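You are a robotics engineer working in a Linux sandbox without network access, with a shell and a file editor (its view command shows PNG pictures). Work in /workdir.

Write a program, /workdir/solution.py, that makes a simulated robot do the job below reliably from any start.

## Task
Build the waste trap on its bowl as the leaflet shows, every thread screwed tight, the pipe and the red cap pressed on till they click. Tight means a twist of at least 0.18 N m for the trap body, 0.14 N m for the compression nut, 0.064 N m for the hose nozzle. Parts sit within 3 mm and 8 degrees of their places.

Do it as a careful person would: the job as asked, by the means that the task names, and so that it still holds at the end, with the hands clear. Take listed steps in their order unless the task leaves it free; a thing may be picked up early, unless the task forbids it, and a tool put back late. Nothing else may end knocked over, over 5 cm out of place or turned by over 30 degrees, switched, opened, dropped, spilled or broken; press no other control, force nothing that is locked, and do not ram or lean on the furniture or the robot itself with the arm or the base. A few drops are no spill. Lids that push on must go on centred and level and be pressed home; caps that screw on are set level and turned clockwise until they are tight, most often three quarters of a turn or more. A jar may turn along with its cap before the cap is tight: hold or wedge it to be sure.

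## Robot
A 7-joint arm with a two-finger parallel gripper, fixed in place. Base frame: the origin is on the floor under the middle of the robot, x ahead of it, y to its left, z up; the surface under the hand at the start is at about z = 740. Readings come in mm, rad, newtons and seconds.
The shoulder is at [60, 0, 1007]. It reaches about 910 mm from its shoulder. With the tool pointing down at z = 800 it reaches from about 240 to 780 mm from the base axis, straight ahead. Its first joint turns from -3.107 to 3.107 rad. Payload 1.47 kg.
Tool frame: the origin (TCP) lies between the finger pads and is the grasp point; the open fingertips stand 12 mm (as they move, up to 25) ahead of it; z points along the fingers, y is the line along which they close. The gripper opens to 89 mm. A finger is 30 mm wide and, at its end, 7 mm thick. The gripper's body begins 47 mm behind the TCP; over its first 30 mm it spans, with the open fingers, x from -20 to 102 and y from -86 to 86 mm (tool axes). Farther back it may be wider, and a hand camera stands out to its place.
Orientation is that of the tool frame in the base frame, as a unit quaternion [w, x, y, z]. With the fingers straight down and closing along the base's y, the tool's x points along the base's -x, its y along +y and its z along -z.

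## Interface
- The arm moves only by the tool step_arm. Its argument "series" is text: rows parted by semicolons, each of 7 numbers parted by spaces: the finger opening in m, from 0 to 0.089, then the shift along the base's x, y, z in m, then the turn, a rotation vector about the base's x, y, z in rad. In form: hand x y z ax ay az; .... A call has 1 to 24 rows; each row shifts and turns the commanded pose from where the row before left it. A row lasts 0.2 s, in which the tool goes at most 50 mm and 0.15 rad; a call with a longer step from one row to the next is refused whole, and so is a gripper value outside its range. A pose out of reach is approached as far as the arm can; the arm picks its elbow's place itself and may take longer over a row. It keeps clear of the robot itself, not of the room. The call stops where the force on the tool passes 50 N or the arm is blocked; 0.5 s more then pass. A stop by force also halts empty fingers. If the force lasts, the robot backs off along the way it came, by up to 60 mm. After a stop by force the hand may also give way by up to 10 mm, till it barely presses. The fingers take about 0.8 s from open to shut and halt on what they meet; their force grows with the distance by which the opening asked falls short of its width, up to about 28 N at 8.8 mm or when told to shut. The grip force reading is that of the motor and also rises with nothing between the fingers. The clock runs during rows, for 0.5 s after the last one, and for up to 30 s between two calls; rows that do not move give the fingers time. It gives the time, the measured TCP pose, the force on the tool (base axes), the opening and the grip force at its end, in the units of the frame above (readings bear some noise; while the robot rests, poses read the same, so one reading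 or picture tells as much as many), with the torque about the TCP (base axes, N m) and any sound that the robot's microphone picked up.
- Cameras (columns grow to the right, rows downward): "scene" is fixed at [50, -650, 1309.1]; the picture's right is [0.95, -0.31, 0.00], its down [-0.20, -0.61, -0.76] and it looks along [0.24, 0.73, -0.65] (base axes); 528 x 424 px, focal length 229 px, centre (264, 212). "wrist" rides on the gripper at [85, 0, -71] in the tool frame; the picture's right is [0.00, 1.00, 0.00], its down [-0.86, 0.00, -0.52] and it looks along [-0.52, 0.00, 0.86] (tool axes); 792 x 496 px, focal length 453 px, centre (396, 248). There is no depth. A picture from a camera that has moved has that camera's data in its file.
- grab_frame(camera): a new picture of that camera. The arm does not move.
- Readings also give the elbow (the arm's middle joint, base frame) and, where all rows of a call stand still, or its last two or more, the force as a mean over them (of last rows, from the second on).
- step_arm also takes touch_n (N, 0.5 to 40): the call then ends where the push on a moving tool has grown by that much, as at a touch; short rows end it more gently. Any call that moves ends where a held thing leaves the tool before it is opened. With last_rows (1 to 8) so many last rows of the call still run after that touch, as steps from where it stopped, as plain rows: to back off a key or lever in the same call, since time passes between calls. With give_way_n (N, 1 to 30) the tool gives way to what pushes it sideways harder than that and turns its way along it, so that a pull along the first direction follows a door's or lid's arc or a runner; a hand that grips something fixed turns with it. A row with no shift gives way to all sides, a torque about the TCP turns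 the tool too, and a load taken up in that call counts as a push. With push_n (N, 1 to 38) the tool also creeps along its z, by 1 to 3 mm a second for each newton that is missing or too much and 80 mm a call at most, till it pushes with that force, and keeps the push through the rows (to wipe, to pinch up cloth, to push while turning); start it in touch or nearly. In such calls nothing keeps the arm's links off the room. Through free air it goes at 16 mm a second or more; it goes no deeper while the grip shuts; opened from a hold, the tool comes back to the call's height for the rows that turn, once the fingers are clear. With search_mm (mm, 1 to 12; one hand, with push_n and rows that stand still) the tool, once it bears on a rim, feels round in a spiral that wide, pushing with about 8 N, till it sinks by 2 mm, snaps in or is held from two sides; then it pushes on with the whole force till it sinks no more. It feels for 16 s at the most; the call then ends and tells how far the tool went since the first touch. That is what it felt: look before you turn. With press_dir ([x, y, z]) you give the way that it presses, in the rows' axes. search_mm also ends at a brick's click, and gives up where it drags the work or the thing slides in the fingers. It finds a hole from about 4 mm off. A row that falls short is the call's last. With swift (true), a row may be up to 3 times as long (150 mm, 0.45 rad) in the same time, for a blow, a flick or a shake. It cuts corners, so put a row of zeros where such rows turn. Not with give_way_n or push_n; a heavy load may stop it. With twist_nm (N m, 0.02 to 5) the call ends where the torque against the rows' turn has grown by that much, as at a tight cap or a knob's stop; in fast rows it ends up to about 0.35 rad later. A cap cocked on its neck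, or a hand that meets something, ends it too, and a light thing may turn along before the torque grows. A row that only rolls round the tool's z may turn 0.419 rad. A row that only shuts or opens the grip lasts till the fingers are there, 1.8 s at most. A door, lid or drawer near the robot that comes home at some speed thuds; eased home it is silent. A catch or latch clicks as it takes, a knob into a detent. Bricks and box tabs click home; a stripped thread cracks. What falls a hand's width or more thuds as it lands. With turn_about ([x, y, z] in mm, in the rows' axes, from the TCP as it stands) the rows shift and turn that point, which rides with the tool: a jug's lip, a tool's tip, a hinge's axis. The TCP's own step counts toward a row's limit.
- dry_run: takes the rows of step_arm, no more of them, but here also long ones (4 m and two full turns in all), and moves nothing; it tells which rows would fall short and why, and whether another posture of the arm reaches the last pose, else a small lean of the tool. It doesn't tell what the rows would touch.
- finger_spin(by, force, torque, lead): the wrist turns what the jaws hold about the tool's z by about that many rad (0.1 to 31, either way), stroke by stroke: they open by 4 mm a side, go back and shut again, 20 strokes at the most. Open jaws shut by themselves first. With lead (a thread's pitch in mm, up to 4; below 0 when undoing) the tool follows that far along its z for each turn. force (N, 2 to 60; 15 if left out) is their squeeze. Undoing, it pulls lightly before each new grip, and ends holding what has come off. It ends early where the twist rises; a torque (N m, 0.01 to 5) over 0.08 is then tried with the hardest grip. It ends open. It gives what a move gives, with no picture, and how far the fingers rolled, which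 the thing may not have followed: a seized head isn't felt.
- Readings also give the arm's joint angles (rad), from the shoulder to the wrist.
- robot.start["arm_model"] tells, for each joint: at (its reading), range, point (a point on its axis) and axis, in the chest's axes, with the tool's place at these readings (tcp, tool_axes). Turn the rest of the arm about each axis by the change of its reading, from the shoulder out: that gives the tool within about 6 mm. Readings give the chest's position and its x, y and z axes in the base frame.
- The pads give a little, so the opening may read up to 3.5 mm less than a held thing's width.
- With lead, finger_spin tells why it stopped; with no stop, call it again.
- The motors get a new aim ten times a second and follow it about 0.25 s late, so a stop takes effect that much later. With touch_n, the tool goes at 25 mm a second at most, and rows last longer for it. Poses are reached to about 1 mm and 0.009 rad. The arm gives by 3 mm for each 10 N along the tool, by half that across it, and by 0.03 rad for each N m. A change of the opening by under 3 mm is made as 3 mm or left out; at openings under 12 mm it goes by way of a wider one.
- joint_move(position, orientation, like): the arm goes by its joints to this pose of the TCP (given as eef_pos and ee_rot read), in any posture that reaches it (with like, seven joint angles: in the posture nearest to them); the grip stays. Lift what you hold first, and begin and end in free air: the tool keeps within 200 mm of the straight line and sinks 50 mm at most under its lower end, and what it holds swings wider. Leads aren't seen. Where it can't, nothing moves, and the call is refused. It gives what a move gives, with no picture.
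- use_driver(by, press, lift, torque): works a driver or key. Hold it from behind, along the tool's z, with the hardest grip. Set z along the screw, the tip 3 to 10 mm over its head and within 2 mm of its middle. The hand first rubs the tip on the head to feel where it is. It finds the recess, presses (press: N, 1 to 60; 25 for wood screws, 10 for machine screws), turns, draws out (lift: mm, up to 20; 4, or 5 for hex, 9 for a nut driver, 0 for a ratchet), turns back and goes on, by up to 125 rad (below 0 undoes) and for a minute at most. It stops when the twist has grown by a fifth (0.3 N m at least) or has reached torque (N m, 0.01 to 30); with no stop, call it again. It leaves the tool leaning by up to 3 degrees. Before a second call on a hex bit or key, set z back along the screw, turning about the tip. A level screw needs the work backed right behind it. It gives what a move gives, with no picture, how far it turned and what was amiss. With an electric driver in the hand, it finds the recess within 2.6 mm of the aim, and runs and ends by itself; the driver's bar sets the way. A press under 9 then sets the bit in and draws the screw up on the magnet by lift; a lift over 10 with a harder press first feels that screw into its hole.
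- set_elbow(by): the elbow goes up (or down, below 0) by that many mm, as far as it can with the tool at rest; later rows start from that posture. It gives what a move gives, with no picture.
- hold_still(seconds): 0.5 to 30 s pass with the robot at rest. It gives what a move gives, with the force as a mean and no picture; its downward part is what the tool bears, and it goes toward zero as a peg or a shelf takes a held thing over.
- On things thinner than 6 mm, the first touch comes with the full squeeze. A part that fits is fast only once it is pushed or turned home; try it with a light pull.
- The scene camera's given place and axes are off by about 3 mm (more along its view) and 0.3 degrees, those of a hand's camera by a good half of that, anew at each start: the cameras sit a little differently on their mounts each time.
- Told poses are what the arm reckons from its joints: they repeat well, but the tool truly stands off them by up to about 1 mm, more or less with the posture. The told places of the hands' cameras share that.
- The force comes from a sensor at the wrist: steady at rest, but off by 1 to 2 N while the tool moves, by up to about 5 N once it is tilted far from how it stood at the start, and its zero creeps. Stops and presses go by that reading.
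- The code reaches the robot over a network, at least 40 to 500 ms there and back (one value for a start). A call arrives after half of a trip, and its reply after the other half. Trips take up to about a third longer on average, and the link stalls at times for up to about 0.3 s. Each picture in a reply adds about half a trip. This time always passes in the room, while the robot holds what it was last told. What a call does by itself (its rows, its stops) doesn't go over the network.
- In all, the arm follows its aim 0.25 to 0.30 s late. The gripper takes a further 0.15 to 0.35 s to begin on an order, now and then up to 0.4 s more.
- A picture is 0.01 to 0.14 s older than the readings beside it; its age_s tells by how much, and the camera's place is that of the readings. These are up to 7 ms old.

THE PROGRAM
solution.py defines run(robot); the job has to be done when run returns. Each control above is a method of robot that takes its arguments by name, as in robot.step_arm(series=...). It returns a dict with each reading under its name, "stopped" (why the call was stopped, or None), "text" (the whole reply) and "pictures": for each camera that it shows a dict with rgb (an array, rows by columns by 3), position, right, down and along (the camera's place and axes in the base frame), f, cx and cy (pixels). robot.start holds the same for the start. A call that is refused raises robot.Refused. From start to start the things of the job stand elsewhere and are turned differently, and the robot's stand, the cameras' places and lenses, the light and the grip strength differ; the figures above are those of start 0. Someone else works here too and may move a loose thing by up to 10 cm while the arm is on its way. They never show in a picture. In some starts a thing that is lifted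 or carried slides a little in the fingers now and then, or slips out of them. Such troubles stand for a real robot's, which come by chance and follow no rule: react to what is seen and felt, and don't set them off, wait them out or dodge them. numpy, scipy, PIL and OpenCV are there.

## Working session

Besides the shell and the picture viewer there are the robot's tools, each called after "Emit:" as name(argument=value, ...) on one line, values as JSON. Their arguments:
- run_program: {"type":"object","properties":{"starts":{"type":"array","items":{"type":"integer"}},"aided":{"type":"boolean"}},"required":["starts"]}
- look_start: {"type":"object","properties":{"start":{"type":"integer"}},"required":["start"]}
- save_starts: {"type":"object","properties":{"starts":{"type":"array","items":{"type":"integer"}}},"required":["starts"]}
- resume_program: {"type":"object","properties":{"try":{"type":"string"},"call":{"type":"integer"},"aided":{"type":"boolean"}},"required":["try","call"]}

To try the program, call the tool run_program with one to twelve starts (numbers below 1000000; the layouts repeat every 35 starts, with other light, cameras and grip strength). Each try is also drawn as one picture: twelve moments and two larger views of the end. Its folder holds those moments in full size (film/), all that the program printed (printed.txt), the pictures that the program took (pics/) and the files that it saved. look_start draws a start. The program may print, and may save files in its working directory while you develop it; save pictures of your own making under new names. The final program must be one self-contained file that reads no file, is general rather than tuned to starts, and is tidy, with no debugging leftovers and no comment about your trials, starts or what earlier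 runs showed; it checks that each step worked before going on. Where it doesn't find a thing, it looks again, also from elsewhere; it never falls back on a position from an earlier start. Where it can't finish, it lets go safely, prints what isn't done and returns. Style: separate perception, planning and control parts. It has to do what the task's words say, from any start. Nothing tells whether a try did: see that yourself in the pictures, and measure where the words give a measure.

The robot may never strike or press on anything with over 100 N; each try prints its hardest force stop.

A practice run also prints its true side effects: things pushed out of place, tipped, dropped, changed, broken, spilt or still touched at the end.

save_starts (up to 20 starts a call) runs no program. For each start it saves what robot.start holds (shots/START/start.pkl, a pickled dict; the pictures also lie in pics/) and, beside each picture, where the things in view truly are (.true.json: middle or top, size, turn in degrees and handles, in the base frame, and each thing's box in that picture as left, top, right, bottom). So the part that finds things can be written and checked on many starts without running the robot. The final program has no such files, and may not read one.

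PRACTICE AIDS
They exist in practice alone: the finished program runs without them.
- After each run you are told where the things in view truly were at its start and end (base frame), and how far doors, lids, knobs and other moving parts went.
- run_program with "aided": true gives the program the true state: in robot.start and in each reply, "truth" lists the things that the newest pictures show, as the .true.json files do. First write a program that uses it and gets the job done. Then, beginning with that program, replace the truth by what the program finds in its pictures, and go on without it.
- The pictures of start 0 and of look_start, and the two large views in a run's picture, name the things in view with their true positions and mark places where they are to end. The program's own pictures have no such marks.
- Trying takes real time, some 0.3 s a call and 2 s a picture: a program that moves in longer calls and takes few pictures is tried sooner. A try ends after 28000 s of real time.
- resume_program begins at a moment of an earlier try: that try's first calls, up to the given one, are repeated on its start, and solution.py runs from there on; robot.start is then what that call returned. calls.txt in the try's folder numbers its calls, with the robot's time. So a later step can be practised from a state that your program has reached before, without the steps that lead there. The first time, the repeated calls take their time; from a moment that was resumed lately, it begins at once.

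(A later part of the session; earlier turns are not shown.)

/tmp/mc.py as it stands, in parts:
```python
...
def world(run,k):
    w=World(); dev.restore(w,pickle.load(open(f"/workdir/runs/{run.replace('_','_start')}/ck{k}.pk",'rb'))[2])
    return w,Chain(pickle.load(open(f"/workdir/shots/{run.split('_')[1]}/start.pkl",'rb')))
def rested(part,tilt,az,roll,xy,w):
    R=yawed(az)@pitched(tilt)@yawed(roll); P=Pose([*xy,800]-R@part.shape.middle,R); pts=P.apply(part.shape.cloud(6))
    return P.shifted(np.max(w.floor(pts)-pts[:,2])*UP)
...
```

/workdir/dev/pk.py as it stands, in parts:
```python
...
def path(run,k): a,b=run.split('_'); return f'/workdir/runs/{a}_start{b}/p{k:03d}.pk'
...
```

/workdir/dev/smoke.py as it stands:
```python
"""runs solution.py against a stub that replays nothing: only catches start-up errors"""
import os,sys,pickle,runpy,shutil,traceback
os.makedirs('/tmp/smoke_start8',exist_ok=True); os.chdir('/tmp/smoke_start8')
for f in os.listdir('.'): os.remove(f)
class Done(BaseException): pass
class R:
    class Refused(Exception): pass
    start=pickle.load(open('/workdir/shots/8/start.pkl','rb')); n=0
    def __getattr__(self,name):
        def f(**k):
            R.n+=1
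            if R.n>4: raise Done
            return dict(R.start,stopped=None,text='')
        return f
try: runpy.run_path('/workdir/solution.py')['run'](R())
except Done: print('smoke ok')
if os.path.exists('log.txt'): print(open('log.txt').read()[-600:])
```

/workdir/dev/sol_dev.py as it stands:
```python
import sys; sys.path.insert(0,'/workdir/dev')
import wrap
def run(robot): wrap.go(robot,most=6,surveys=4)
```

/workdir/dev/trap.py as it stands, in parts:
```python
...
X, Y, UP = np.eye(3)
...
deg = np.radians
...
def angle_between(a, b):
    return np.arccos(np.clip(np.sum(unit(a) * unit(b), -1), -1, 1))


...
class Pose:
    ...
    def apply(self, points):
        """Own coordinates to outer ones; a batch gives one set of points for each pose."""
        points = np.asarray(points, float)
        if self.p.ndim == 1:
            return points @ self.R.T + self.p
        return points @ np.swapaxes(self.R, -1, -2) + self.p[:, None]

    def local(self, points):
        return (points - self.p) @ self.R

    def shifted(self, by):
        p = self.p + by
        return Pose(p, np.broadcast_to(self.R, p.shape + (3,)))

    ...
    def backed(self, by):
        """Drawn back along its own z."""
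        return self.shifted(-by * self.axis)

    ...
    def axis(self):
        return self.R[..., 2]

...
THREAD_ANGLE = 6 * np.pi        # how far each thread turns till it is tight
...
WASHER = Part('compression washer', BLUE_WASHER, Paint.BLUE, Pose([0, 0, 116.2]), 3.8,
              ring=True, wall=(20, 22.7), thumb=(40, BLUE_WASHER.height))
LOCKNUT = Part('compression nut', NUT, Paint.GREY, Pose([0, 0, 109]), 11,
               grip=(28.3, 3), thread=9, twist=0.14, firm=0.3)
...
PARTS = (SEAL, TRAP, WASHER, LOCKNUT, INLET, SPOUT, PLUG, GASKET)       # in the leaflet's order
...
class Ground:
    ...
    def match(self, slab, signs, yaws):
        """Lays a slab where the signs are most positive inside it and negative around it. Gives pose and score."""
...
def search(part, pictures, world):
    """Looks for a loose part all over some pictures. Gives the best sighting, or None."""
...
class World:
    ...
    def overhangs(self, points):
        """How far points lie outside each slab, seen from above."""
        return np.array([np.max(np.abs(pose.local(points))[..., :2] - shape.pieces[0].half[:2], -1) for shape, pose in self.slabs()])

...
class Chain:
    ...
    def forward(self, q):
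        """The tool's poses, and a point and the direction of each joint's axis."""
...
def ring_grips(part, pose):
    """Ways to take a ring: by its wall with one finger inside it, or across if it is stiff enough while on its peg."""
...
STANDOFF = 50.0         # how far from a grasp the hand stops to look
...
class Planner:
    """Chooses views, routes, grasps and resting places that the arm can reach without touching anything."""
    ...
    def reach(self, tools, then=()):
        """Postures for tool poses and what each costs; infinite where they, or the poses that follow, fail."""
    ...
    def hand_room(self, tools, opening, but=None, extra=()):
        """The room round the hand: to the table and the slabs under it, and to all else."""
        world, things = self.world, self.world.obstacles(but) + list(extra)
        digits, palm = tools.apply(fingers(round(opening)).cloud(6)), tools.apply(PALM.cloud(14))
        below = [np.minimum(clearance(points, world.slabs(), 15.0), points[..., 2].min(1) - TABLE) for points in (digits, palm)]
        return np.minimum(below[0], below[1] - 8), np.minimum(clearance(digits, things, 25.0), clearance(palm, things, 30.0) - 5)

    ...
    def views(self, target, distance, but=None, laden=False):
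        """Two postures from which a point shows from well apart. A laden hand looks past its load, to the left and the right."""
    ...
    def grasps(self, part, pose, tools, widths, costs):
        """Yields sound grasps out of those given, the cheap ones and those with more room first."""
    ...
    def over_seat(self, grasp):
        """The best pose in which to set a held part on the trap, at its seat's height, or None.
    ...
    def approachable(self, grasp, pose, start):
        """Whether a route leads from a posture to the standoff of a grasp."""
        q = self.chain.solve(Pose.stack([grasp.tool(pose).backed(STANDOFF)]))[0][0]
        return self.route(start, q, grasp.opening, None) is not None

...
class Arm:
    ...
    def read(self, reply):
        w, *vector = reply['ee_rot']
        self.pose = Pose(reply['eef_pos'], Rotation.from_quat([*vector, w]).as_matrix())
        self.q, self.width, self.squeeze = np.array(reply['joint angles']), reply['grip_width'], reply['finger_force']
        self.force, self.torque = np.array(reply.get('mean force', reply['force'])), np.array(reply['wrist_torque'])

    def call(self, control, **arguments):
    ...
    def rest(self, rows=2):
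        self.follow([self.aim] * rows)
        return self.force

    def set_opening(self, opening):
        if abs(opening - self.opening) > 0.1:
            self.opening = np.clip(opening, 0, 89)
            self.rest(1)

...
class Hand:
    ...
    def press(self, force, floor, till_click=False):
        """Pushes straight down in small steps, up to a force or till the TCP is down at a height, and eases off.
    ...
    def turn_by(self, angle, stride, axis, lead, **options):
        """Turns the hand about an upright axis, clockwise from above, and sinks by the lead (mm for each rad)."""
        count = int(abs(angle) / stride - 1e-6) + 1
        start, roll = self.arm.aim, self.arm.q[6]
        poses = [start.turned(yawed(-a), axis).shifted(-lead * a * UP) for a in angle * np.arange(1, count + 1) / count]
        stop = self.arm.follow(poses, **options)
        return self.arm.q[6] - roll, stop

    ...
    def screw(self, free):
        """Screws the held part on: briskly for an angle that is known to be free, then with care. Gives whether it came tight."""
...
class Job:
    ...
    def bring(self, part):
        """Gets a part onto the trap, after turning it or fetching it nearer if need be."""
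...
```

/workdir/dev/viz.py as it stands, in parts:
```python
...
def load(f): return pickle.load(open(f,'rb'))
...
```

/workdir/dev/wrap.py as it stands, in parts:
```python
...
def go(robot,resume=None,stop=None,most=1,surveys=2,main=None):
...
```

```bash
cd /workdir && grep -n "T=" runs/044_start22/log.txt | awk -F'#' '{split($2,a," "); if (a[1]>=226 && a[1]<=275) print $2}' | sed -e 's/p=\[[^]]*\]//' | cut -c1-190; grep -n "screw" runs/044_start22/log.txt
```

```text
226 step_1   tl=0.2 j7=-0.00 F=[ 0.1 -0.3  0.3] T=[0.06, 0.01, 0.0] w=71.0/71 ff=0.0 
228 step_8 {'touch_n': 6}  tl=0.2 j7=-0.00 F=[ 0.1 -0.2  0.4] T=[0.02, 0.01, 0.0] w=71.0/71 ff=0.1 
229 step_5 {'touch_n': 4}  tl=0.3 j7=0.00 F=[ 0.  -0.3  0.5] T=[0.02, -0.01, 0.0] w=71.0/71 ff=0.0 
230 step_1   tl=0.2 j7=0.00 F=[ 0.1 -0.2  0.5] T=[0.03, 0.02, 0.0] w=55.4/0 ff=27.5 
231 step_4   tl=0.3 j7=0.00 F=[ 0.2 -0.3 -0.2] T=[0.04, 0.04, 0.01] w=55.4/0 ff=27.6 
232 step_1   tl=0.3 j7=0.00 F=[ 0.3 -0.3  0.1] T=[0.03, 0.04, 0.01] w=55.4/0 ff=27.7 
233 step_1   tl=0.2 j7=0.00 F=[ 0.2 -0.3  0. ] T=[0.01, 0.02, 0.01] w=55.4/0 ff=27.6 
235 step_24 {'touch_n': 8}  tl=0.9 j7=-0.10 F=[ 0.3 -0.2  0.1] T=[0.02, 0.05, 0.0] w=55.4/0 ff=27.3 
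236 step_1   tl=0.9 j7=-0.10 F=[ 0.1 -0.2  0.1] T=[0.06, 0.02, 0.0] w=55.4/0 ff=27.5 
238 step_6 {'touch_n': 5}  tl=0.9 j7=-0.09 F=[ 0.1 -0.1  0.1] T=[0.01, 0.02, 0.0] w=55.4/0 ff=27.8 
239 step_13 {'touch_n': 3}  tl=0.9 j7=-0.10 F=[0.1 0.  0.9] T=[-0.01, -0.03, 0.0] w=55.4/0 ff=27.3 ['stopped in row 9: the force on the tool changed by as much as was aske']
240 step_2   tl=0.9 j7=-0.10 F=[0.1 0.  0.7] T=[-0.07, -0.06, 0.01] w=55.4/0 ff=27.1 
241 step_1   tl=0.9 j7=-0.10 F=[-0.6 -0.6  3. ] T=[-0.06, -0.02, 0.01] w=55.4/0 ff=27.4 
242 step_1   tl=0.9 j7=-0.10 F=[-0.4  0.9  4.1] T=[-0.1, 0.02, -0.01] w=55.4/0 ff=27.5 
243 step_21 {'twist_nm': 0.3}  tl=0.8 j7=2.91 F=[-2.8 -5.8  7.2] T=[-0.19, 0.03, 0.03] w=55.4/0 ff=27.8 
244 step_1   tl=0.8 j7=2.91 F=[ 0.  -0.3  0.5] T=[0.06, 0.01, 0.0] w=65.7/66 ff=0.0 
245 step_1   tl=0.1 j7=2.90 F=[-0.1 -0.3  0.2] T=[0.03, -0.02, 0.01] w=65.7/66 ff=0.0 
246 step_15   tl=0.3 j7=-2.90 F=[-0.1 -0.2  0.4] T=[0.03, -0.01, 0.01] w=65.7/66 ff=0.0 
247 step_1   tl=0.1 j7=-2.90 F=[ 0.2 -0.5  0.4] T=[0.0, -0.01, 0.0] w=55.1/0 ff=27.6 
248 step_24 {'twist_nm': 0.3}  tl=0.3 j7=0.58 F=[-0.5 -2.9  0.9] T=[0.04, 0.03, 0.04] w=55.1/0 ff=27.7 
249 step_16 {'twist_nm': 0.3}  tl=0.1 j7=2.90 F=[0.4 0.  0.4] T=[-0.01, 0.0, 0.01] w=55.1/0 ff=27.4 
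250 step_1   tl=0.1 j7=2.90 F=[ 0.  -0.1  0.4] T=[0.03, -0.01, 0.01] w=65.7/66 ff=0.0 
251 step_1   tl=0.1 j7=2.90 F=[0.  0.  0.4] T=[-0.01, 0.0, 0.0] w=65.7/66 ff=0.1 
252 step_15   tl=0.2 j7=-2.90 F=[0.1 0.  0.4] T=[-0.02, 0.01, -0.01] w=65.7/66 ff=0.0 
253 step_1   tl=0.2 j7=-2.90 F=[ 0.  -0.3  0.5] T=[0.03, 0.0, -0.01] w=55.4/0 ff=27.9 
254 step_24 {'twist_nm': 0.3}  tl=0.4 j7=0.51 F=[-0.8 -2.9  0.7] T=[-0.2, -0.02, -0.01] w=55.4/0 ff=27.4 
255 step_17 {'twist_nm': 0.3}  tl=0.4 j7=2.90 F=[ 0.8 -0.4  0.2] T=[0.07, 0.29, 0.03] w=55.4/0 ff=27.7 
256 step_1   tl=0.2 j7=2.91 F=[ 0.5 -0.3  0.6] T=[-0.02, -0.02, 0.0] w=65.7/66 ff=0.1 
257 step_1   tl=0.2 j7=2.91 F=[ 0.  -0.1  0.5] T=[0.02, 0.0, 0.01] w=65.7/66 ff=0.1 
258 step_15   tl=0.2 j7=-2.91 F=[ 0.1 -0.4  0.3] T=[0.05, 0.01, 0.0] w=65.7/66 ff=0.0 
259 step_1   tl=0.1 j7=-2.90 F=[-0.  -0.3  0.5] T=[0.01, -0.04, 0.0] w=56.1/0 ff=27.7 
260 step_24 {'twist_nm': 0.3}  tl=0.2 j7=0.48 F=[-0.6 -3.2  1.3] T=[-0.16, 0.0, 0.02] w=56.1/0 ff=27.5 
261 step_3 {'twist_nm': 0.3}  tl=0.4 j7=0.90 F=[-0.2 -2.8  0.6] T=[-0.22, 0.05, 0.02] w=56.1/0 ff=27.2 
262 finge {'by': 0.6, 'force': 60, 'torque': 0.161, 'lead': 3.0}  tl=0.3 j7=1.31 F=[ 0.2 -0.4  0.4] T=[0.02, 0.01, 0.0] w=70.3/0 ff=0.1 ['fingers rolled: 0.297', 'strokes: 2', 'stopped: the 
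263 finge {'by': 0.25, 'force': 60, 'torque': 0.3, 'lead': 3.0}  tl=0.3 j7=1.56 F=[-0.1 -0.3  0.5] T=[0.01, -0.02, 0.0] w=70.3/70 ff=0.0 ['fingers rolled: 0.244', 'strokes: 1']
264 finge {'by': 0.25, 'force': 60, 'torque': 0.3, 'lead': 3.0}  tl=0.3 j7=1.72 F=[-0.1 -0.2  0.4] T=[0.03, 0.0, 0.0] w=70.3/70 ff=0.1 ['fingers rolled: 0.017', 'strokes: 2', 'stopped: the t
265 step_1   tl=0.3 j7=1.72 F=[-0.1 -0.3  0.5] T=[0.04, -0.01, 0.01] w=70.3/71 ff=0.2 
266 step_4   tl=0.3 j7=1.72 F=[ 0.  -0.6  0.6] T=[0.09, -0.01, -0.01] w=70.3/71 ff=0.0 
267 step_2   tl=0.2 j7=1.70 F=[ 0.2 -0.2  0.4] T=[0.02, 0.03, 0.0] w=70.3/71 ff=0.0 
268 step_1   tl=0.2 j7=1.70 F=[ 0.  -0.3  0.5] T=[0.07, 0.01, 0.0] w=88.4/89 ff=0.0 
269 joint   tl=11.0 j7=0.01 F=[-0.1 -0.6  0.3] T=[0.08, -0.03, 0.0] w=88.4/89 ff=0.1 
270 step_1   tl=11.0 j7=0.01 F=[-0.1 -0.4  0.4] T=[0.04, -0.01, -0.01] w=88.4/89 ff=0.1 
272 joint   tl=9.3 j7=1.20 F=[-0.4 -0.1  0.6] T=[-0.01, -0.03, 0.01] w=88.4/89 ff=0.1 
273 step_1   tl=9.1 j7=1.19 F=[-0.2 -0.2  0.4] T=[0.02, -0.02, 0.01] w=88.4/89 ff=0.1 
275 joint   tl=1.3 j7=-0.01 F=[-0.3 -0.3  0.7] T=[0.03, -0.04, 0.01] w=88.4/89 ff=0.1 
165:== screw_home(trap body) #134 t=227
169:==   screw(18.4) #136 t=229
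195:==   screw -> True 
306:== screw_home(compression nut) #239 t=476
311:==   screw(18.4) #242 t=479
337:==   screw -> True 
466:== screw_home(hose nozzle) #362 t=747
471:==   screw(18.4) #365 t=750
497:==   screw -> True 
```

```bash
cd /workdir && cat > solution.py <<'E'
import sys; sys.path.insert(0,'/workdir/dev')
import wrap as dev
from trap import *
def run(robot):
    def main(job):
        arm=job.arm; hand=job.hand
        def show(tag):
            r=robot.grab_frame(camera='scene'); t={x['name']:x for x in r['truth']}
            y=lambda n: t[n]['yaw'] if n in t else np.nan
            print(tag,'j7 %.1f'%np.degrees(arm.q[6]),'stand',y('trap bowl stand'),'body',y('trap body')-y('trap bowl stand'),'nut',y('compression nut')-y('trap body'))
        show('start')
        for by,T in ((.6,.161),(.25,.3),(.25,.3)):
            r=arm.call('finger_spin',by=by,force=60,torque=T,lead=3)
            show(f"{by} {T} "+' '.join(l[:40] for l in r['text'].split('\n') if l.split(':')[0] in ('fingers rolled','stopped')))
        arm.aim,arm.opening=arm.pose,arm.width
        arm.rest(3); print('open',arm.torque[2]); z=arm.torque[2]
        arm.set_opening(0); arm.rest(3); print('shut',arm.torque[2]-z)
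        for sign,n in ((-1,14),(1,20)):
          for k in range(n):
            hand.turn_by(sign*deg(1),1,arm.aim.p,0); a=arm.torque[2]-z; arm.rest(3)
            show(f'{sign} T {a:.2f} {arm.torque[2]-z:.2f}')
    dev.go(robot,resume='/workdir/runs/044_start22/ck3.pk',main=main)
E
python3 dev/smoke.py | tail -3
```

```text
== END t=0 cpu=0
```

Emit:
resume_program(try="044_start22", call=261, aided=true)

```text
start 22: the program ran to its end; ended at 649 s after 112 calls; force stops 0; side effects: st nut is still touched; picture: runs/049_start22/film.png
truly, at the start (base frame, mm): trap bowl stand middle [354.0, 321.0, 770.0], turned -86.0 degrees; sealing ring middle [139.0, 478.0, 768.0], turned -33.0 degrees; compression washer middle [55.0, 533.0, 769.0], turned -33.0 degrees; flat washer middle [533.0, 9.0, 768.0], turned -50.0 degrees; trap body middle [261.0, 568.0, 787.0], turned -103.0 degrees; compression nut middle [166.0, 694.0, 761.0], turned -81.0 degrees; inlet pipe middle [557.0, 189.0, 771.0], turned 53.0 degrees; hose nozzle middle [585.0, 42.0, 769.0], turned -28.0 degrees; blanking cap middle [456.0, 216.0, 746.0], turned -50.0 degrees; trap parts board middle [135.0, 564.0, 754.0], turned -33.0 degrees; trap leaflet middle [599.0, 439.0, 873.0], turned -49.0 degrees
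truly, at the end (base frame, mm): trap bowl stand middle [353.0, 320.0, 770.0], turned -87.0 degrees; compression washer middle [353.0, 321.0, 860.0], turned -81.0 degrees; flat washer middle [533.0, 9.0, 768.0], turned -50.0 degrees; trap body middle [366.0, 321.0, 825.0], turned -88.0 degrees; compression nut middle [353.0, 320.0, 858.0], turned -130.0 degrees; inlet pipe middle [557.0, 189.0, 771.0], turned 53.0 degrees; hose nozzle middle [585.0, 42.0, 769.0], turned -28.0 degrees; blanking cap middle [456.0, 216.0, 746.0], turned -50.0 degrees; trap leaflet middle [599.0, 439.0, 873.0], turned -49.0 degrees; inlet parts board middle [548.0, 99.0, 759.0], turned -50.0 degrees; trap parts board middle [135.0, 564.0, 754.0], turned -33.0 degrees
start j7 51.8 stand -86.0 body 5.0 nut -3.0
0.6 0.161 fingers rolled: 0.297 stopped: the twist at the wrist rose to  j7 74.4 stand -86.0 body 5.0 nut -26.0
0.25 0.3 fingers rolled: 0.244 j7 88.7 stand -86.0 body 4.0 nut -40.0
0.25 0.3 fingers rolled: 0.017 stopped: the twist at the wrist rose to  j7 98.8 stand -87.0 body 0.0 nut -39.0
open -0.01
shut 0.0
-1 T -0.24 -0.20 j7 98.2 stand -87.0 body 0.0 nut -38.0
-1 T -0.02 0.00 j7 97.2 stand -87.0 body 0.0 nut -37.0
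-1 T -0.01 0.00 j7 96.2 stand -87.0 body 0.0 nut -36.0
-1 T -0.01 0.01 j7 95.1 stand -87.0 body 0.0 nut -35.0
-1 T 0.03 0.03 j7 94.1 stand -87.0 body 0.0 nut -34.0
-1 T -0.01 0.01 j7 93.1 stand -87.0 body 0.0 nut -33.0
-1 T -0.01 -0.01 j7 92.2 stand -87.0 body 0.0 nut -32.0
-1 T 0.00 0.02 j7 91.2 stand -87.0 body 0.0 nut -31.0
-1 T -0.01 -0.02 j7 90.2 stand -87.0 body 0.0 nut -30.0
-1 T -0.02 0.00 j7 89.2 stand -87.0 body 0.0 nut -29.0
-1 T -0.03 -0.02 j7 88.4 stand -87.0 body 0.0 nut -28.0
-1 T -0.01 -0.01 j7 87.4 stand -87.0 body 0.0 nut -27.0
-1 T -0.25 -0.23 j7 86.8 stand -87.0 body 0.0 nut -27.0
-1 T -0.23 -0.19 j7 85.6 stand -87.0 body 0.0 nut -25.0
1 T 0.26 0.24 j7 85.8 stand -87.0 body 0.0 nut -26.0
1 T 0.25 0.23 j7 86.9 stand -87.0 body 0.0 nut -27.0
1 T 0.02 0.00 j7 88.5 stand -87.0 body 0.0 nut -28.0
1 T 0.04 0.04 j7 89.1 stand -87.0 body 0.0 nut -29.0
1 T 0.03 0.03 j7 90.1 stand -87.0 body 0.0 nut -30.0
1 T 0.05 0.06 j7 91.0 stand -87.0 body 0.0 nut -31.0
1 T 0.02 0.03 j7 92.0 stand -87.0 body 0.0 nut -32.0
1 T 0.05 0.05 j7 93.1 stand -87.0 body 0.0 nut -33.0
1 T 0.05 0.04 j7 94.1 stand -87.0 body 0.0 nut -34.0
1 T 0.04 0.04 j7 95.0 stand -87.0 body 0.0 nut -35.0
1 T 0.04 0.02 j7 96.0 stand -87.0 body 0.0 nut -36.0
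1 T 0.04 0.04 j7 96.9 stand -87.0 body 0.0 nut -37.0
1 T 0.03 0.03 j7 97.9 stand -87.0 body 0.0 nut -38.0
1 T 0.03 0.03 j7 98.9 stand -87.0 body 0.0 nut -39.0
1 T 0.04 0.04 j7 99.8 stand -87.0 body 0.0 nut -40.0
1 T 0.03 0.01 j7 100.8 stand -87.0 body 0.0 nut -41.0
1 T 0.05 0.03 j7 101.7 stand -87.0 body 0.0 nut -42.0
1 T 0.17 0.16 j7 102.5 stand -87.0 body 0.0 nut -42.0
1 T 0.51 0.52 j7 102.7 stand -87.0 body 0.0 nut -43.0
1 T 0.82 0.68 j7 103.5 stand -87.0 body -1.0 nut -42.0
```

```bash
cd /workdir && cat > /tmp/exp_nut.py <<'E'
import sys; sys.path.insert(0,'/workdir/dev')
import wrap as dev
from trap import *
def run(robot):
    def main(job):
        arm=job.arm; hand=job.hand
        def show(tag=None):
            r=robot.grab_frame(camera='scene'); t={x['name']:x for x in r['truth']}
            y=lambda n: t[n]['yaw'] if n in t else np.nan
            W=lambda a:(a+180)%360-180
            if tag: print(tag,'j7 %.1f'%np.degrees(arm.q[6]),'stand',y('trap bowl stand'),'body',W(y('trap body')-y('trap bowl stand')),'nut',W(y('compression nut')-y('trap body')))
            return '%.0f/%.0f'%(W(y('trap body')-y('trap bowl stand')),W(y('compression nut')-y('trap body')))
        def tighten(part):
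            for sign,n in ((1,45),(-1,22),(1,30)):
                o=[]
                for k in range(n):
                    hand.turn_by(sign*deg(1.5),1,arm.aim.p,0); a=arm.torque[2]; arm.rest(2)
                    o.append(f'{show()}:{a:.2f},{arm.torque[2]:.2f}')
                    if arm.torque[2]>.45: break
                print(sign,'  '.join(o)); show('end')
            return True
        hand.tighten=tighten
        job.world.built[WASHER]=WASHER.seat
        job.bring(LOCKNUT); show('set')
        hand.press(3, arm.pose.p[2] - 4); show('pressed')
        hand.screw(THREAD_ANGLE-.45)
    dev.go(robot,resume='/workdir/runs/044_start22/ck2.pk',main=main)
E
cp /tmp/exp_nut.py solution.py; python3 dev/smoke.py | tail -3
```

```text
#172 joint  p=[ 409.   343.5 1078.5] tl=0.0 j7=-2.36 F=[0. 0. 0.] T=[0.0, 0.0, 0.0] w=88.7/89 ff=0.1 ['']
#173 step_1  p=[ 409.   343.5 1078.5] tl=0.0 j7=-2.36 F=[0. 0. 0.] T=[0.0, 0.0, 0.0] w=88.7/89 ff=0.1 ['']
```

Emit:
resume_program(try="044_start22", call=169, aided=true)

```text
start 22: the program ran to its end; ended at 591 s after 250 calls; force stops 0; side effects: st nut is still touched; picture: runs/050_start22/film.png
truly, at the start (base frame, mm): trap bowl stand middle [354.0, 321.0, 770.0], turned -86.0 degrees; sealing ring middle [139.0, 478.0, 768.0], turned -33.0 degrees; compression washer middle [55.0, 533.0, 769.0], turned -33.0 degrees; flat washer middle [533.0, 9.0, 768.0], turned -50.0 degrees; trap body middle [261.0, 568.0, 787.0], turned -103.0 degrees; compression nut middle [166.0, 694.0, 761.0], turned -81.0 degrees; inlet pipe middle [557.0, 189.0, 771.0], turned 53.0 degrees; hose nozzle middle [585.0, 42.0, 769.0], turned -28.0 degrees; blanking cap middle [456.0, 216.0, 746.0],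 turned -50.0 degrees; trap parts board middle [135.0, 564.0, 754.0], turned -33.0 degrees; trap leaflet middle [599.0, 439.0, 873.0], turned -49.0 degrees
truly, at the end (base frame, mm): trap bowl stand middle [354.0, 320.0, 770.0], turned -86.0 degrees; compression washer middle [54.0, 533.0, 769.0], turned -33.0 degrees; flat washer middle [533.0, 9.0, 768.0], turned -50.0 degrees; trap body middle [367.0, 322.0, 825.0], turned -81.0 degrees; compression nut middle [354.0, 320.0, 858.0], turned -121.0 degrees; inlet pipe middle [557.0, 189.0, 771.0], turned 53.0 degrees; hose nozzle middle [585.0, 42.0, 769.0], turned -28.0 degrees; blanking cap middle [456.0, 216.0, 746.0], turned -50.0 degrees; trap leaflet middle [599.0, 439.0, 873.0], turned -49.0 degrees; inlet parts board middle [548.0, 99.0, 759.0], turned -50.0 degrees; trap parts board middle [135.0, 564.0, 754.0], turned -33.0 degrees
set j7 5.2 stand -86.0 body 5.0 nut -40.0
pressed j7 5.3 stand -86.0 body 5.0 nut -40.0
1 5/-16:0.08,0.07  5/-17:0.09,0.09  5/-18:0.09,0.09  5/-20:0.11,0.10  5/-21:0.13,0.12  5/-23:0.13,0.12  5/-24:0.14,0.14  5/-26:0.14,0.11  5/-27:0.19,0.13  5/-28:0.18,0.15  5/-30:0.20,0.15  5/-31:0.22,0.19  5/-32:0.23,0.20  5/-34:0.25,0.21  5/-35:0.23,0.19  5/-36:0.23,0.21  5/-37:0.24,0.24  5/-38:0.25,0.21  5/-40:0.24,0.21  4/-39:0.31,0.29  4/-39:0.37,0.29  4/-39:0.79,0.67
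end j7 93.7 stand -86.0 body 4.0 nut -39.0
-1 4/-39:-0.12,-0.16  4/-38:-0.25,-0.21  4/-36:-0.24,-0.22  4/-35:-0.24,-0.20  5/-34:-0.22,-0.20  5/-33:-0.24,-0.22  5/-31:-0.22,-0.20  5/-30:-0.21,-0.17  5/-28:-0.20,-0.18  5/-27:-0.18,-0.14  5/-25:-0.17,-0.14  5/-24:-0.15,-0.13  5/-22:-0.13,-0.13  5/-21:-0.13,-0.12  5/-19:-0.12,-0.10  5/-18:-0.08,-0.07  5/-16:-0.09,-0.08  5/-15:-0.06,-0.05  5/-13:-0.06,-0.06  5/-12:-0.04,-0.05  5/-10:-0.02,-0.02  5/-9:-0.03,-0.02
end j7 61.9 stand -86.0 body 5.0 nut -9.0
1 5/-10:0.02,0.02  5/-11:0.04,0.04  5/-13:0.05,0.04  5/-14:0.07,0.06  5/-16:0.08,0.07  5/-17:0.10,0.09  5/-19:0.11,0.09  5/-20:0.12,0.11  5/-22:0.13,0.13  5/-23:0.15,0.15  5/-24:0.15,0.13  5/-26:0.18,0.16  5/-27:0.18,0.17  5/-29:0.21,0.20  5/-30:0.22,0.21  5/-32:0.22,0.21  5/-33:0.24,0.20  5/-35:0.24,0.23  5/-36:0.25,0.22  5/-38:0.25,0.22  5/-39:0.26,0.23  5/-40:0.70,0.65
end j7 93.4 stand -86.0 body 5.0 nut -40.0
```

```bash
cd /workdir && sed -e 's/job.world.built\[WASHER\]=WASHER.seat/job.world.built[SEAL]=SEAL.seat; job.scout.survey()/; s/job.bring(LOCKNUT)/job.bring(TRAP)/; s/ck2.pk/ck0.pk/; s/THREAD_ANGLE-.45/THREAD_ANGLE-.8/; s/(1,45),(-1,22),(1,30)/(1,45),(-1,30),(1,38)/' /tmp/exp_nut.py > /tmp/exp_body.py; sed -i -e "s#'%.0f/%.0f'%(W(y('trap body')-y('trap bowl stand')),W(y('compression nut')-y('trap body')))#'%.0f/%.0f'%(y('trap bowl stand'),W(y('trap body')-y('trap bowl stand')))#; s#resume='[^']*',##" /tmp/exp_body.py; cp /tmp/exp_body.py solution.py; tail -12 solution.py; python3 dev/smoke.py | tail -1
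```

```text
                for k in range(n):
                    hand.turn_by(sign*deg(1.5),1,arm.aim.p,0); a=arm.torque[2]; arm.rest(2)
                    o.append(f'{show()}:{a:.2f},{arm.torque[2]:.2f}')
                    if arm.torque[2]>.45: break
                print(sign,'  '.join(o)); show('end')
            return True
        hand.tighten=tighten
        job.world.built[SEAL]=SEAL.seat; job.scout.survey()
        job.bring(TRAP); show('set')
        hand.press(3, arm.pose.p[2] - 4); show('pressed')
        hand.screw(THREAD_ANGLE-.8)
    dev.go(robot,main=main)
```

Emit:
run_program(starts=[22], aided=true)

```text
start 22: the program ran to its end; ended at 374 s after 361 calls; force stops 0; side effects: st body is still touched; picture: runs/051_start22/film.png
truly, at the start (base frame, mm): trap bowl stand middle [354.0, 321.0, 770.0], turned -86.0 degrees; sealing ring middle [139.0, 478.0, 768.0], turned -33.0 degrees; compression washer middle [55.0, 533.0, 769.0], turned -33.0 degrees; flat washer middle [533.0, 9.0, 768.0], turned -50.0 degrees; trap body middle [261.0, 568.0, 787.0], turned -103.0 degrees; compression nut middle [166.0, 694.0, 761.0], turned -81.0 degrees; inlet pipe middle [557.0, 189.0, 771.0], turned 53.0 degrees; hose nozzle middle [585.0, 42.0, 769.0], turned -28.0 degrees; blanking cap middle [456.0, 216.0, 746.0], turned -50.0 degrees; trap parts board middle [135.0, 564.0, 754.0], turned -33.0 degrees; trap leaflet middle [599.0, 439.0, 873.0], turned -49.0 degrees
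truly, at the end (base frame, mm): trap bowl stand middle [354.0, 321.0, 770.0], turned -86.0 degrees; sealing ring middle [139.0, 478.0, 768.0], turned -33.0 degrees; compression washer middle [55.0, 533.0, 769.0], turned -33.0 degrees; flat washer middle [533.0, 9.0, 768.0], turned -50.0 degrees; trap body middle [367.0, 323.0, 825.0], turned -79.0 degrees; compression nut middle [166.0, 694.0, 761.0], turned -81.0 degrees; inlet pipe middle [557.0, 189.0, 771.0], turned 53.0 degrees; hose nozzle middle [585.0, 42.0, 769.0], turned -28.0 degrees; blanking cap middle [456.0, 216.0, 746.0], turned -50.0 degrees; trap leaflet middle [599.0, 439.0, 873.0], turned -49.0 degrees; inlet parts board middle [548.0, 99.0, 759.0], turned -50.0 degrees; trap parts board middle [135.0, 564.0, 754.0], turned -33.0 degrees
set j7 -47.5 stand -86.0 body 7.0 nut -2.0
pressed j7 -47.8 stand -86.0 body 7.0 nut -2.0
1 -86/51:0.04,0.04  -86/50:0.04,0.03  -86/48:0.04,0.03  -86/47:0.02,0.02  -86/45:0.03,0.03  -86/44:0.03,0.04  -86/42:0.04,0.03  -86/41:0.03,0.03  -86/40:0.03,0.03  -86/38:0.03,0.03  -86/37:0.04,0.03  -86/35:0.04,0.04  -86/33:0.05,0.04  -86/32:0.06,0.05  -86/31:0.08,0.07  -86/29:0.10,0.11  -86/28:0.10,0.10  -86/26:0.12,0.12  -86/25:0.14,0.13  -86/23:0.14,0.14  -86/22:0.16,0.15  -86/20:0.18,0.17  -86/19:0.20,0.18  -86/17:0.21,0.21  -86/16:0.21,0.22  -86/15:0.22,0.22  -86/13:0.25,0.22  -86/12:0.25,0.24  -86/10:0.24,0.23  -86/9:0.25,0.23  -86/8:0.24,0.24  -86/7:0.54,0.54
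end j7 36.8 stand -86.0 body 7.0 nut -2.0
-1 -86/7:-0.10,-0.10  -86/9:-0.25,-0.25  -86/10:-0.25,-0.25  -86/11:-0.26,-0.26  -86/13:-0.25,-0.25  -86/15:-0.24,-0.23  -86/16:-0.22,-0.20  -86/18:-0.21,-0.21  -86/19:-0.18,-0.17  -86/21:-0.18,-0.18  -86/22:-0.16,-0.15  -86/24:-0.14,-0.14  -86/25:-0.14,-0.12  -86/27:-0.11,-0.10  -86/28:-0.11,-0.10  -86/30:-0.06,-0.05  -86/31:-0.08,-0.07  -86/33:-0.05,-0.04  -86/34:-0.05,-0.04  -86/36:-0.03,-0.02  -86/37:-0.03,-0.02  -86/39:-0.01,0.00  -86/40:-0.03,-0.02  -86/42:-0.03,-0.02  -86/43:-0.02,-0.02  -86/45:-0.01,0.00  -86/46:-0.01,-0.01  -86/48:-0.01,-0.02  -86/49:-0.02,-0.01  -86/51:-0.01,-0.02
end j7 -7.0 stand -86.0 body 51.0 nut -46.0
1 -86/50:0.04,0.04  -86/48:0.04,0.04  -86/47:0.04,0.03  -86/45:0.04,0.03  -86/43:0.03,0.03  -86/42:0.04,0.01  -86/41:0.04,0.04  -86/39:0.03,0.02  -86/38:0.03,0.03  -86/36:0.02,0.01  -86/35:0.05,0.04  -86/33:0.06,0.06  -86/32:0.08,0.08  -86/30:0.08,0.07  -86/29:0.09,0.09  -86/27:0.11,0.09  -86/26:0.12,0.11  -86/25:0.14,0.14  -86/23:0.15,0.16  -86/22:0.16,0.16  -86/20:0.19,0.19  -86/18:0.19,0.19  -86/17:0.21,0.21  -86/16:0.23,0.23  -86/14:0.25,0.25  -86/13:0.26,0.26  -86/11:0.27,0.26  -86/10:0.26,0.26  -86/8:0.26,0.25  -86/7:0.54,0.58
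end j7 36.8 stand -86.0 body 7.0 nut -2.0
```

```bash
cd /workdir && sed -e 's/job.world.built\[SEAL\]=SEAL.seat; job.scout.survey()/pass/; s#dev.go(robot,main=main)#dev.go(robot,resume="/workdir/runs/044_start22/ck1.pk",main=main)#' /tmp/exp_body.py > solution.py; tail -6 solution.py; python3 dev/smoke.py | tail -1
```

```text
        hand.tighten=tighten
        pass
        job.bring(TRAP); show('set')
        hand.press(3, arm.pose.p[2] - 4); show('pressed')
        hand.screw(THREAD_ANGLE-.8)
    dev.go(robot,resume="/workdir/runs/044_start22/ck1.pk",main=main)
```

Emit:
resume_program(try="044_start22", call=110, aided=true)

```text
start 22: the program ran to its end; ended at 502 s after 367 calls; force stops 0; side effects: st body is still touched; picture: runs/052_start22/film.png
truly, at the start (base frame, mm): trap bowl stand middle [354.0, 321.0, 770.0], turned -86.0 degrees; sealing ring middle [139.0, 478.0, 768.0], turned -33.0 degrees; compression washer middle [55.0, 533.0, 769.0], turned -33.0 degrees; flat washer middle [533.0, 9.0, 768.0], turned -50.0 degrees; trap body middle [261.0, 568.0, 787.0], turned -103.0 degrees; compression nut middle [166.0, 694.0, 761.0], turned -81.0 degrees; inlet pipe middle [557.0, 189.0, 771.0], turned 53.0 degrees; hose nozzle middle [585.0, 42.0, 769.0], turned -28.0 degrees; blanking cap middle [456.0, 216.0, 746.0], turned -50.0 degrees; trap parts board middle [135.0, 564.0, 754.0], turned -33.0 degrees; trap leaflet middle [599.0, 439.0, 873.0], turned -49.0 degrees
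truly, at the end (base frame, mm): trap bowl stand middle [353.0, 320.0, 770.0], turned -87.0 degrees; compression washer middle [54.0, 533.0, 769.0], turned -33.0 degrees; flat washer middle [533.0, 9.0, 768.0], turned -50.0 degrees; trap body middle [366.0, 322.0, 825.0], turned -83.0 degrees; compression nut middle [166.0, 694.0, 761.0], turned -81.0 degrees; inlet pipe middle [557.0, 189.0, 771.0], turned 53.0 degrees; hose nozzle middle [585.0, 42.0, 769.0], turned -28.0 degrees; blanking cap middle [456.0, 216.0, 746.0], turned -50.0 degrees; trap leaflet middle [599.0, 439.0, 873.0], turned -49.0 degrees; inlet parts board middle [548.0, 99.0, 759.0], turned -50.0 degrees; trap parts board middle [135.0, 564.0, 754.0], turned -33.0 degrees
set j7 -48.3 stand -86.0 body 7.0 nut -2.0
pressed j7 -48.3 stand -86.0 body 7.0 nut -2.0
1 -86/52:0.03,0.02  -86/50:-0.04,0.02  -86/49:-0.04,0.02  -86/48:-0.03,-0.03  -86/46:0.03,0.00  -86/45:-0.02,-0.03  -86/43:0.00,0.03  -86/42:0.02,-0.02  -86/40:-0.03,0.03  -86/39:-0.03,-0.03  -86/37:0.02,0.03  -86/36:-0.02,-0.02  -86/34:0.03,-0.01  -86/33:0.03,0.02  -86/31:0.04,0.04  -86/29:0.01,-0.02  -86/28:0.03,-0.03  -86/27:0.02,-0.01  -86/25:-0.02,-0.01  -86/24:-0.01,0.02  -86/22:0.04,0.05  -86/21:0.03,-0.02  -86/19:-0.03,-0.04  -86/18:-0.01,0.01  -86/16:-0.01,0.03  -86/15:-0.04,0.00  -86/13:0.00,-0.03  -86/12:0.01,0.04  -86/10:0.03,0.03  -86/9:-0.02,0.02  -86/7:0.19,0.23  -86/6:0.40,-0.04  -86/6:0.63,0.44  -86/6:0.60,0.24  -86/6:-0.01,-0.08  -86/6:0.44,0.34  -86/6:0.46,0.25  -86/6:0.37,-0.05  -86/6:0.36,0.21  -86/6:0.30,0.05  -86/6:0.29,0.06  -86/6:0.69,0.52
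end j7 51.1 stand -86.0 body 6.0 nut -1.0
-1 -86/6:-0.30,-0.05  -86/8:-0.33,-0.13  -86/9:0.04,0.02  -86/10:-0.01,0.02  -86/12:0.05,0.04  -86/14:0.04,0.03  -86/15:0.02,-0.02  -86/16:-0.02,0.02  -86/18:0.00,0.04  -86/19:-0.01,-0.02  -86/21:0.00,-0.02  -86/23:-0.03,-0.01  -86/24:-0.01,0.03  -86/26:0.01,-0.03  -86/27:-0.03,0.03  -86/28:0.04,0.04  -86/30:0.01,-0.01  -86/32:-0.03,0.00  -86/33:-0.03,0.03  -86/34:-0.02,0.02  -86/36:0.02,-0.01  -86/37:0.00,0.01  -86/39:-0.03,0.04  -86/40:-0.01,-0.03  -86/42:-0.02,-0.02  -86/43:0.04,0.04  -86/45:0.04,0.02  -86/46:-0.01,0.01  -86/48:-0.02,-0.02  -86/50:-0.02,0.00
end j7 6.8 stand -86.0 body 50.0 nut -45.0
1 -86/48:0.05,0.03  -86/47:0.03,0.01  -86/45:-0.01,-0.03  -86/44:-0.02,0.01  -86/42:0.02,-0.02  -86/41:0.04,-0.01  -86/39:0.04,-0.02  -86/37:0.02,0.00  -86/36:0.02,0.03  -86/35:-0.01,-0.02  -86/33:0.01,0.03  -86/31:0.00,-0.03  -86/30:0.01,0.03  -86/29:-0.03,0.01  -86/27:0.02,0.03  -86/26:0.01,0.03  -86/24:-0.01,-0.02  -86/23:-0.03,-0.03  -86/21:-0.01,0.04  -86/20:0.01,-0.01  -86/18:0.02,0.01  -86/17:-0.03,0.00  -86/15:-0.03,0.02  -86/14:0.03,0.01  -86/12:0.03,-0.02  -86/11:0.03,-0.02  -86/9:-0.03,0.02  -86/8:-0.07,0.14  -86/7:0.31,-0.17  -86/6:0.26,0.17  -86/5:0.61,0.12  -87/5:0.80,0.44  -87/4:0.74,0.60
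end j7 55.0 stand -87.0 body 4.0 nut 2.0
```

```bash
cd /workdir
cp dev/sol_dev.py solution.py
cat > /tmp/slips.py <<'E'
import glob,re,pickle,numpy as np
names={'sealing ring':'sealing ring','trap body':'trap body','compression washer':'compression washer','compression nut':'compression nut','inlet pipe':'inlet pipe','hose nozzle':'hose nozzle','red cap':'blanking cap','flat washer':'flat washer'}
for d in sorted(glob.glob('/workdir/runs/0[2-9]*_start*')):
    try: L=open(d+'/log.txt').read().split('\n')
    except: continue
    part=None; last=-9
    for i,l in enumerate(L):
        m=re.match(r'== ======== (.*) call',l)
        if m: part=m.group(1)
        if 'SETBACK it has left' in l and i>last+6:
            last=i
            n=[int(re.match(r'#(\d+)',x).group(1)) for x in L[:i] if x.startswith('#')][-1]
            call=[x for x in L[:i] if x.startswith('#')][-2]
            pk=[pickle.load(open(f,'rb')) for f in sorted(glob.glob(d+'/p*.pk'))]
            after=[(k+1,r) for k,r in enumerate(pk) if r['n']>n]
            nm=names.get(part,part); o=''
            for k,r in after[:8]:
                if nm in r['truth'] and r['fresh'][nm]>=after[0][0]:
                    t=r['truth'][nm]; s=r['truth']['trap bowl stand']['centre']
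                    o=f"ends r={np.hypot(t['centre'][0]-s[0],t['centre'][1]-s[1]):.0f} z={t['centre'][2]} tilt={t['tilt']}"; break
            p=re.search(r'p=\[([^]]*)\]',call).group(1).split(); s=pk[-1]['truth'].get('trap bowl stand',{}).get('centre',[0,0])
            print(d[14:],part,l[3:30].strip(),'|',call.split(' p=')[0][:30],f"hand r={np.hypot(float(p[0])-s[0],float(p[1])-s[1]):.0f} z={p[2]}",o)
E
python3 /tmp/slips.py
```

```text
031_start2 compression washer carry SETBACK it has le | #199 step_20 {'touch_n': 8} hand r=17 z=908.4 ends r=224 z=744.0 tilt=0
033_start0 inlet pipe carry SETBACK it has le | #361 step_19 {'touch_n': 8} hand r=194 z=869.5 ends r=171 z=764.0 tilt=90
033_start0 inlet pipe carry SETBACK it has le | #442 step_24 {'touch_n': 8} hand r=211 z=837.6 ends r=266 z=771.0 tilt=84
033_start6 trap body carry SETBACK it has le | #143 step_24 {'touch_n': 8} hand r=138 z=840.4 ends r=136 z=775.0 tilt=0
033_start6 inlet pipe carry SETBACK it has le | #407 step_24 {'touch_n': 8} hand r=283 z=834. ends r=251 z=771.0 tilt=84
033_start9 sealing ring pick SETBACK it has left th | #77 step_4  hand r=237 z=803.5 ends r=197 z=767.0 tilt=16
037_start16 sealing ring carry SETBACK it has le | #56 step_15 {'touch_n': 8} hand r=110 z=803.9 ends r=121 z=742.0 tilt=0
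037_start16 compression washer carry SETBACK it has le | #237 step_23 {'touch_n': 8} hand r=96 z=897.5 ends r=88 z=752.0 tilt=157
037_start16 red cap carry SETBACK it has le | #553 step_22 {'touch_n': 8} hand r=130 z=930.1 ends r=160 z=746.0 tilt=0
037_start9 inlet pipe carry SETBACK it has le | #343 step_24 {'touch_n': 8} hand r=269 z=853.5 ends r=283 z=771.0 tilt=84
044_start19 sealing ring carry SETBACK it has le | #57 step_14 {'touch_n': 8} hand r=42 z=848.6 ends r=30 z=788.0 tilt=46
044_start24 sealing ring pick SETBACK it has left th | #54 step_4  hand r=228 z=803.6 ends r=233 z=765.0 tilt=23
044_start24 flat washer carry SETBACK it has le | #499 step_22 {'touch_n': 8} hand r=216 z=795.7 ends r=227 z=754.0 tilt=0
044_start25 sealing ring pick SETBACK it has left th | #53 step_4  hand r=337 z=803.2 ends r=300 z=768.0 tilt=12
044_start28 trap body carry SETBACK it has left | #105 step_24 {'touch_n': 8} hand r=167 z=839.7 ends r=197 z=779.0 tilt=95
044_start28 trap body carry SETBACK it has left | #134 step_24 {'touch_n': 8} hand r=116 z=822.6 ends r=173 z=781.0 tilt=95
```

```bash
cd /workdir && cat > /tmp/why.py <<'E'
import sys; sys.path.insert(0,'/tmp')
from mc import *
for run,k,xy in (('044_22',2,(-35,98)),('044_20',2,(-6,94)),('044_25',7,(-105,-12)),('037_14',7,(47,94)),('037_8',7,(100,31)),('044_24',7,(44,-94)),('044_28',7,(-12,-99)),('037_16',7,(12,-105)),('037_12',7,(45,40))):
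    part=PARTS[k]; w,ch=world(run,k); pl=Planner(ch,w); w.left={}
    P=w.loose[part]=rested(part,0,0,0,w.stand.apply([*xy,0])[:2],w)
    tools,widths,costs=ring_grips(part,P); wd=widths[0]
    c=pl.reach(tools.backed(STANDOFF),(tools,tools.shifted(40*UP)))[1]; ok=np.isfinite(c); o=f'{run} {k} {xy} n={len(tools)} reach={ok.sum()}'
    for opening,back in ((wd,0),(wd+5.5,0),(wd+5.5,18),(wd+5.5,50)):
        below,beside=pl.hand_room(tools.backed(back),opening,part); o+=f' | below {(ok&(below>-1)).sum()} beside {(ok&(beside>-.5)).sum()}'; ok&=(below>-1)&(beside>-.5)
    gs=list(itertools.islice(pl.grasps(part,P,tools,widths,costs),40)); v=pl.views(P.p,250,part)
    o+=f' grasps {len(gs)} seat {sum(pl.over_seat(g) is not None for g in gs)} appr {sum(pl.approachable(g,P,v[-1][1]) for g in gs[:10])}'
    print(o)
E
python3 /tmp/why.py
```

```text
044_22 2 (-35, 98) n=432 reach=238 | below 113 beside 18 | below 0 beside 2 | below 0 beside 0 | below 0 beside 0 grasps 0 seat 0 appr 0
044_20 2 (-6, 94) n=432 reach=264 | below 108 beside 33 | below 0 beside 4 | below 0 beside 0 | below 0 beside 0 grasps 0 seat 0 appr 0
044_25 7 (-105, -12) n=432 reach=21 | below 0 beside 4 | below 0 beside 0 | below 0 beside 0 | below 0 beside 0 grasps 0 seat 0 appr 0
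037_14 7 (47, 94) n=432 reach=134 | below 22 beside 88 | below 0 beside 9 | below 0 beside 0 | below 0 beside 0 grasps 0 seat 0 appr 0
037_8 7 (100, 31) n=432 reach=140 | below 22 beside 93 | below 0 beside 19 | below 0 beside 0 | below 0 beside 0 grasps 0 seat 0 appr 0
044_24 7 (44, -94) n=432 reach=132 | below 20 beside 126 | below 0 beside 19 | below 0 beside 0 | below 0 beside 0 grasps 0 seat 0 appr 0
044_28 7 (-12, -99) n=432 reach=0 | below 0 beside 0 | below 0 beside 0 | below 0 beside 0 | below 0 beside 0 grasps 0 seat 0 appr 0
037_16 7 (12, -105) n=432 reach=138 | below 21 beside 129 | below 0 beside 20 | below 0 beside 0 | below 0 beside 0 grasps 0 seat 0 appr 0
037_12 7 (45, 40) n=432 reach=72 | below 1 beside 6 | below 0 beside 0 | below 0 beside 0 | below 0 beside 0 grasps 0 seat 0 appr 0
```

```bash
cd /workdir && cat > /tmp/why2.py <<'E'
import sys; sys.path.insert(0,'/tmp')
from mc import *
for run,k,xy in (('044_24',7,(44,-94)),('037_16',7,(12,-105))):
    part=PARTS[k]; w,ch=world(run,k); pl=Planner(ch,w); w.left={}
    P=w.loose[part]=rested(part,0,0,0,w.stand.apply([*xy,0])[:2],w); print(P.p,w.stand.p,w.overhangs(P.p[None]).T)
    tools,widths,costs=ring_grips(part,P); wd=widths[0]
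    below,beside=pl.hand_room(tools,wd,part); print(below[:24]); print(below[48*2:48*2+24]); print(beside[:48]); print(pl.reach(tools.backed(STANDOFF),(tools,tools.shifted(40*UP)))[1][:48])
E
python3 /tmp/why2.py
```

```text
[419.9 427.1 740. ] [319.9 399.  739.9] [[234.7  93.5  24. ]]
[ 0.6 -1.7 -5.3 -5.3 -5.3 -5.3 -5.3 -5.3 -5.3 -5.2 -0.3  0.6  0.6  0.6  0.6  0.6  0.6  0.6  0.6  0.6  0.6  0.6  0.6  0.6]
[ 2.6 -1.7 -3.3 -3.3 -3.3 -3.3 -3.3 -3.3 -3.3 -3.3 -0.3  2.6  2.6  2.6  2.6  2.6  2.6  2.6  2.6  2.6  2.6  2.6  2.6  2.6]
[-22.1 -19.8 -22.  -21.7 -15.3  -7.5 -22.7 -22.7 -22.7  -7.6   1.7  18.   23.1  25.   25.   21.3  18.3   5.   -2.1   1.2  -2.    3.9  10.4 -10.   25.   25.   23.3  19.4   3.2  -7.5 -22.7 -22.7 -22.7
  -7.6 -13.9 -21.3 -19.9 -19.6 -19.7 -11.1   8.6   5.   -2.1   1.2  -2.    3.9  18.4  20.8]
[inf inf inf inf inf inf inf inf inf inf inf inf inf inf inf inf inf inf inf inf inf inf inf inf inf inf inf inf inf inf inf inf inf inf inf inf inf inf inf inf inf inf inf inf inf inf inf inf]
[347.1 496.2 740. ] [314.6 395.6 739.4] [[123.  209.2  35. ]]
[ 0.6  0.6  0.6  0.6  0.6  0.6  0.6  0.6  0.3 -0.8 -0.8 -0.8 -0.8  0.6  0.6  0.6  0.6  0.6  0.6  0.6  0.6  0.6  0.6  0.6]
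[2.6 2.6 2.6 2.6 2.6 2.6 2.6 2.6 1.2 1.2 1.2 1.2 1.2 1.7 2.6 2.6 2.6 2.6 2.6 2.6 2.6 2.6 2.6 2.6]
[ -0.1   8.7   6.8 -14.5 -19.3 -19.5 -20.9 -19.2 -12.4  -5.5 -22.5 -22.2 -19.2  -5.1   7.2  21.6  25.   25.   25.   21.9  18.2   3.9   0.4   2.5  -0.1   8.7  20.2  24.2  25.   25.   24.5  17.4   1.1
  -5.5 -22.5 -22.2 -19.2  -5.1 -17.2 -19.3 -20.9 -19.5 -22.8  -6.   14.8   3.9   0.4   2.5]
[inf inf inf inf inf inf inf inf inf inf inf inf inf inf inf inf inf inf inf inf inf inf inf inf inf inf inf inf inf inf inf inf inf inf inf inf inf inf inf inf inf inf inf inf inf inf inf inf]
```

```bash
cd /workdir && cat > /tmp/why3.py <<'E'
import sys; sys.path.insert(0,'/tmp')
from mc import *
w,ch=world('044_24',7)
q=np.array([0,.2,0,1.5,0,1.3,0]); T,p,a=ch.forward(q); print(np.degrees(angle_between(T.axis[0],-UP))); print(T[0].local(p[0]).round(0)); print((a[0]@T.R[0]).round(2))
E
python3 /tmp/why3.py; grep -n "78" dev/src/40_plan.py; ls runs/044_start18/film | head -20
```

```text
8.11807964707404
[[-574.    0.   -5.]
 [-574.    0.   -5.]
 [-476.    0. -281.]
 [-427.    0. -264.]
 [ -76.    0. -247.]
 [ -76.    0. -247.]
 [  -0.   -0. -150.]]
[[ 0.1  0.  -1. ]
 [-0.  -1.  -0. ]
 [ 0.3  0.  -0.9]
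 [-0.  -1.  -0. ]
 [ 1.  -0.   0.3]
 [-0.  -1.   0. ]
 [ 0.   0.   1. ]]
195:        return np.minimum(clearance(points, self.world.obstacles(), 120.0) - 78, points[..., 2].min(1) - TABLE - 68)
00_0s.png
01_38s.png
02_100s.png
03_168s.png
04_245s.png
05_357s.png
06_509s.png
07_699s.png
08_927s.png
09_1159s.png
10_1386s.png
11_1572s.png
```

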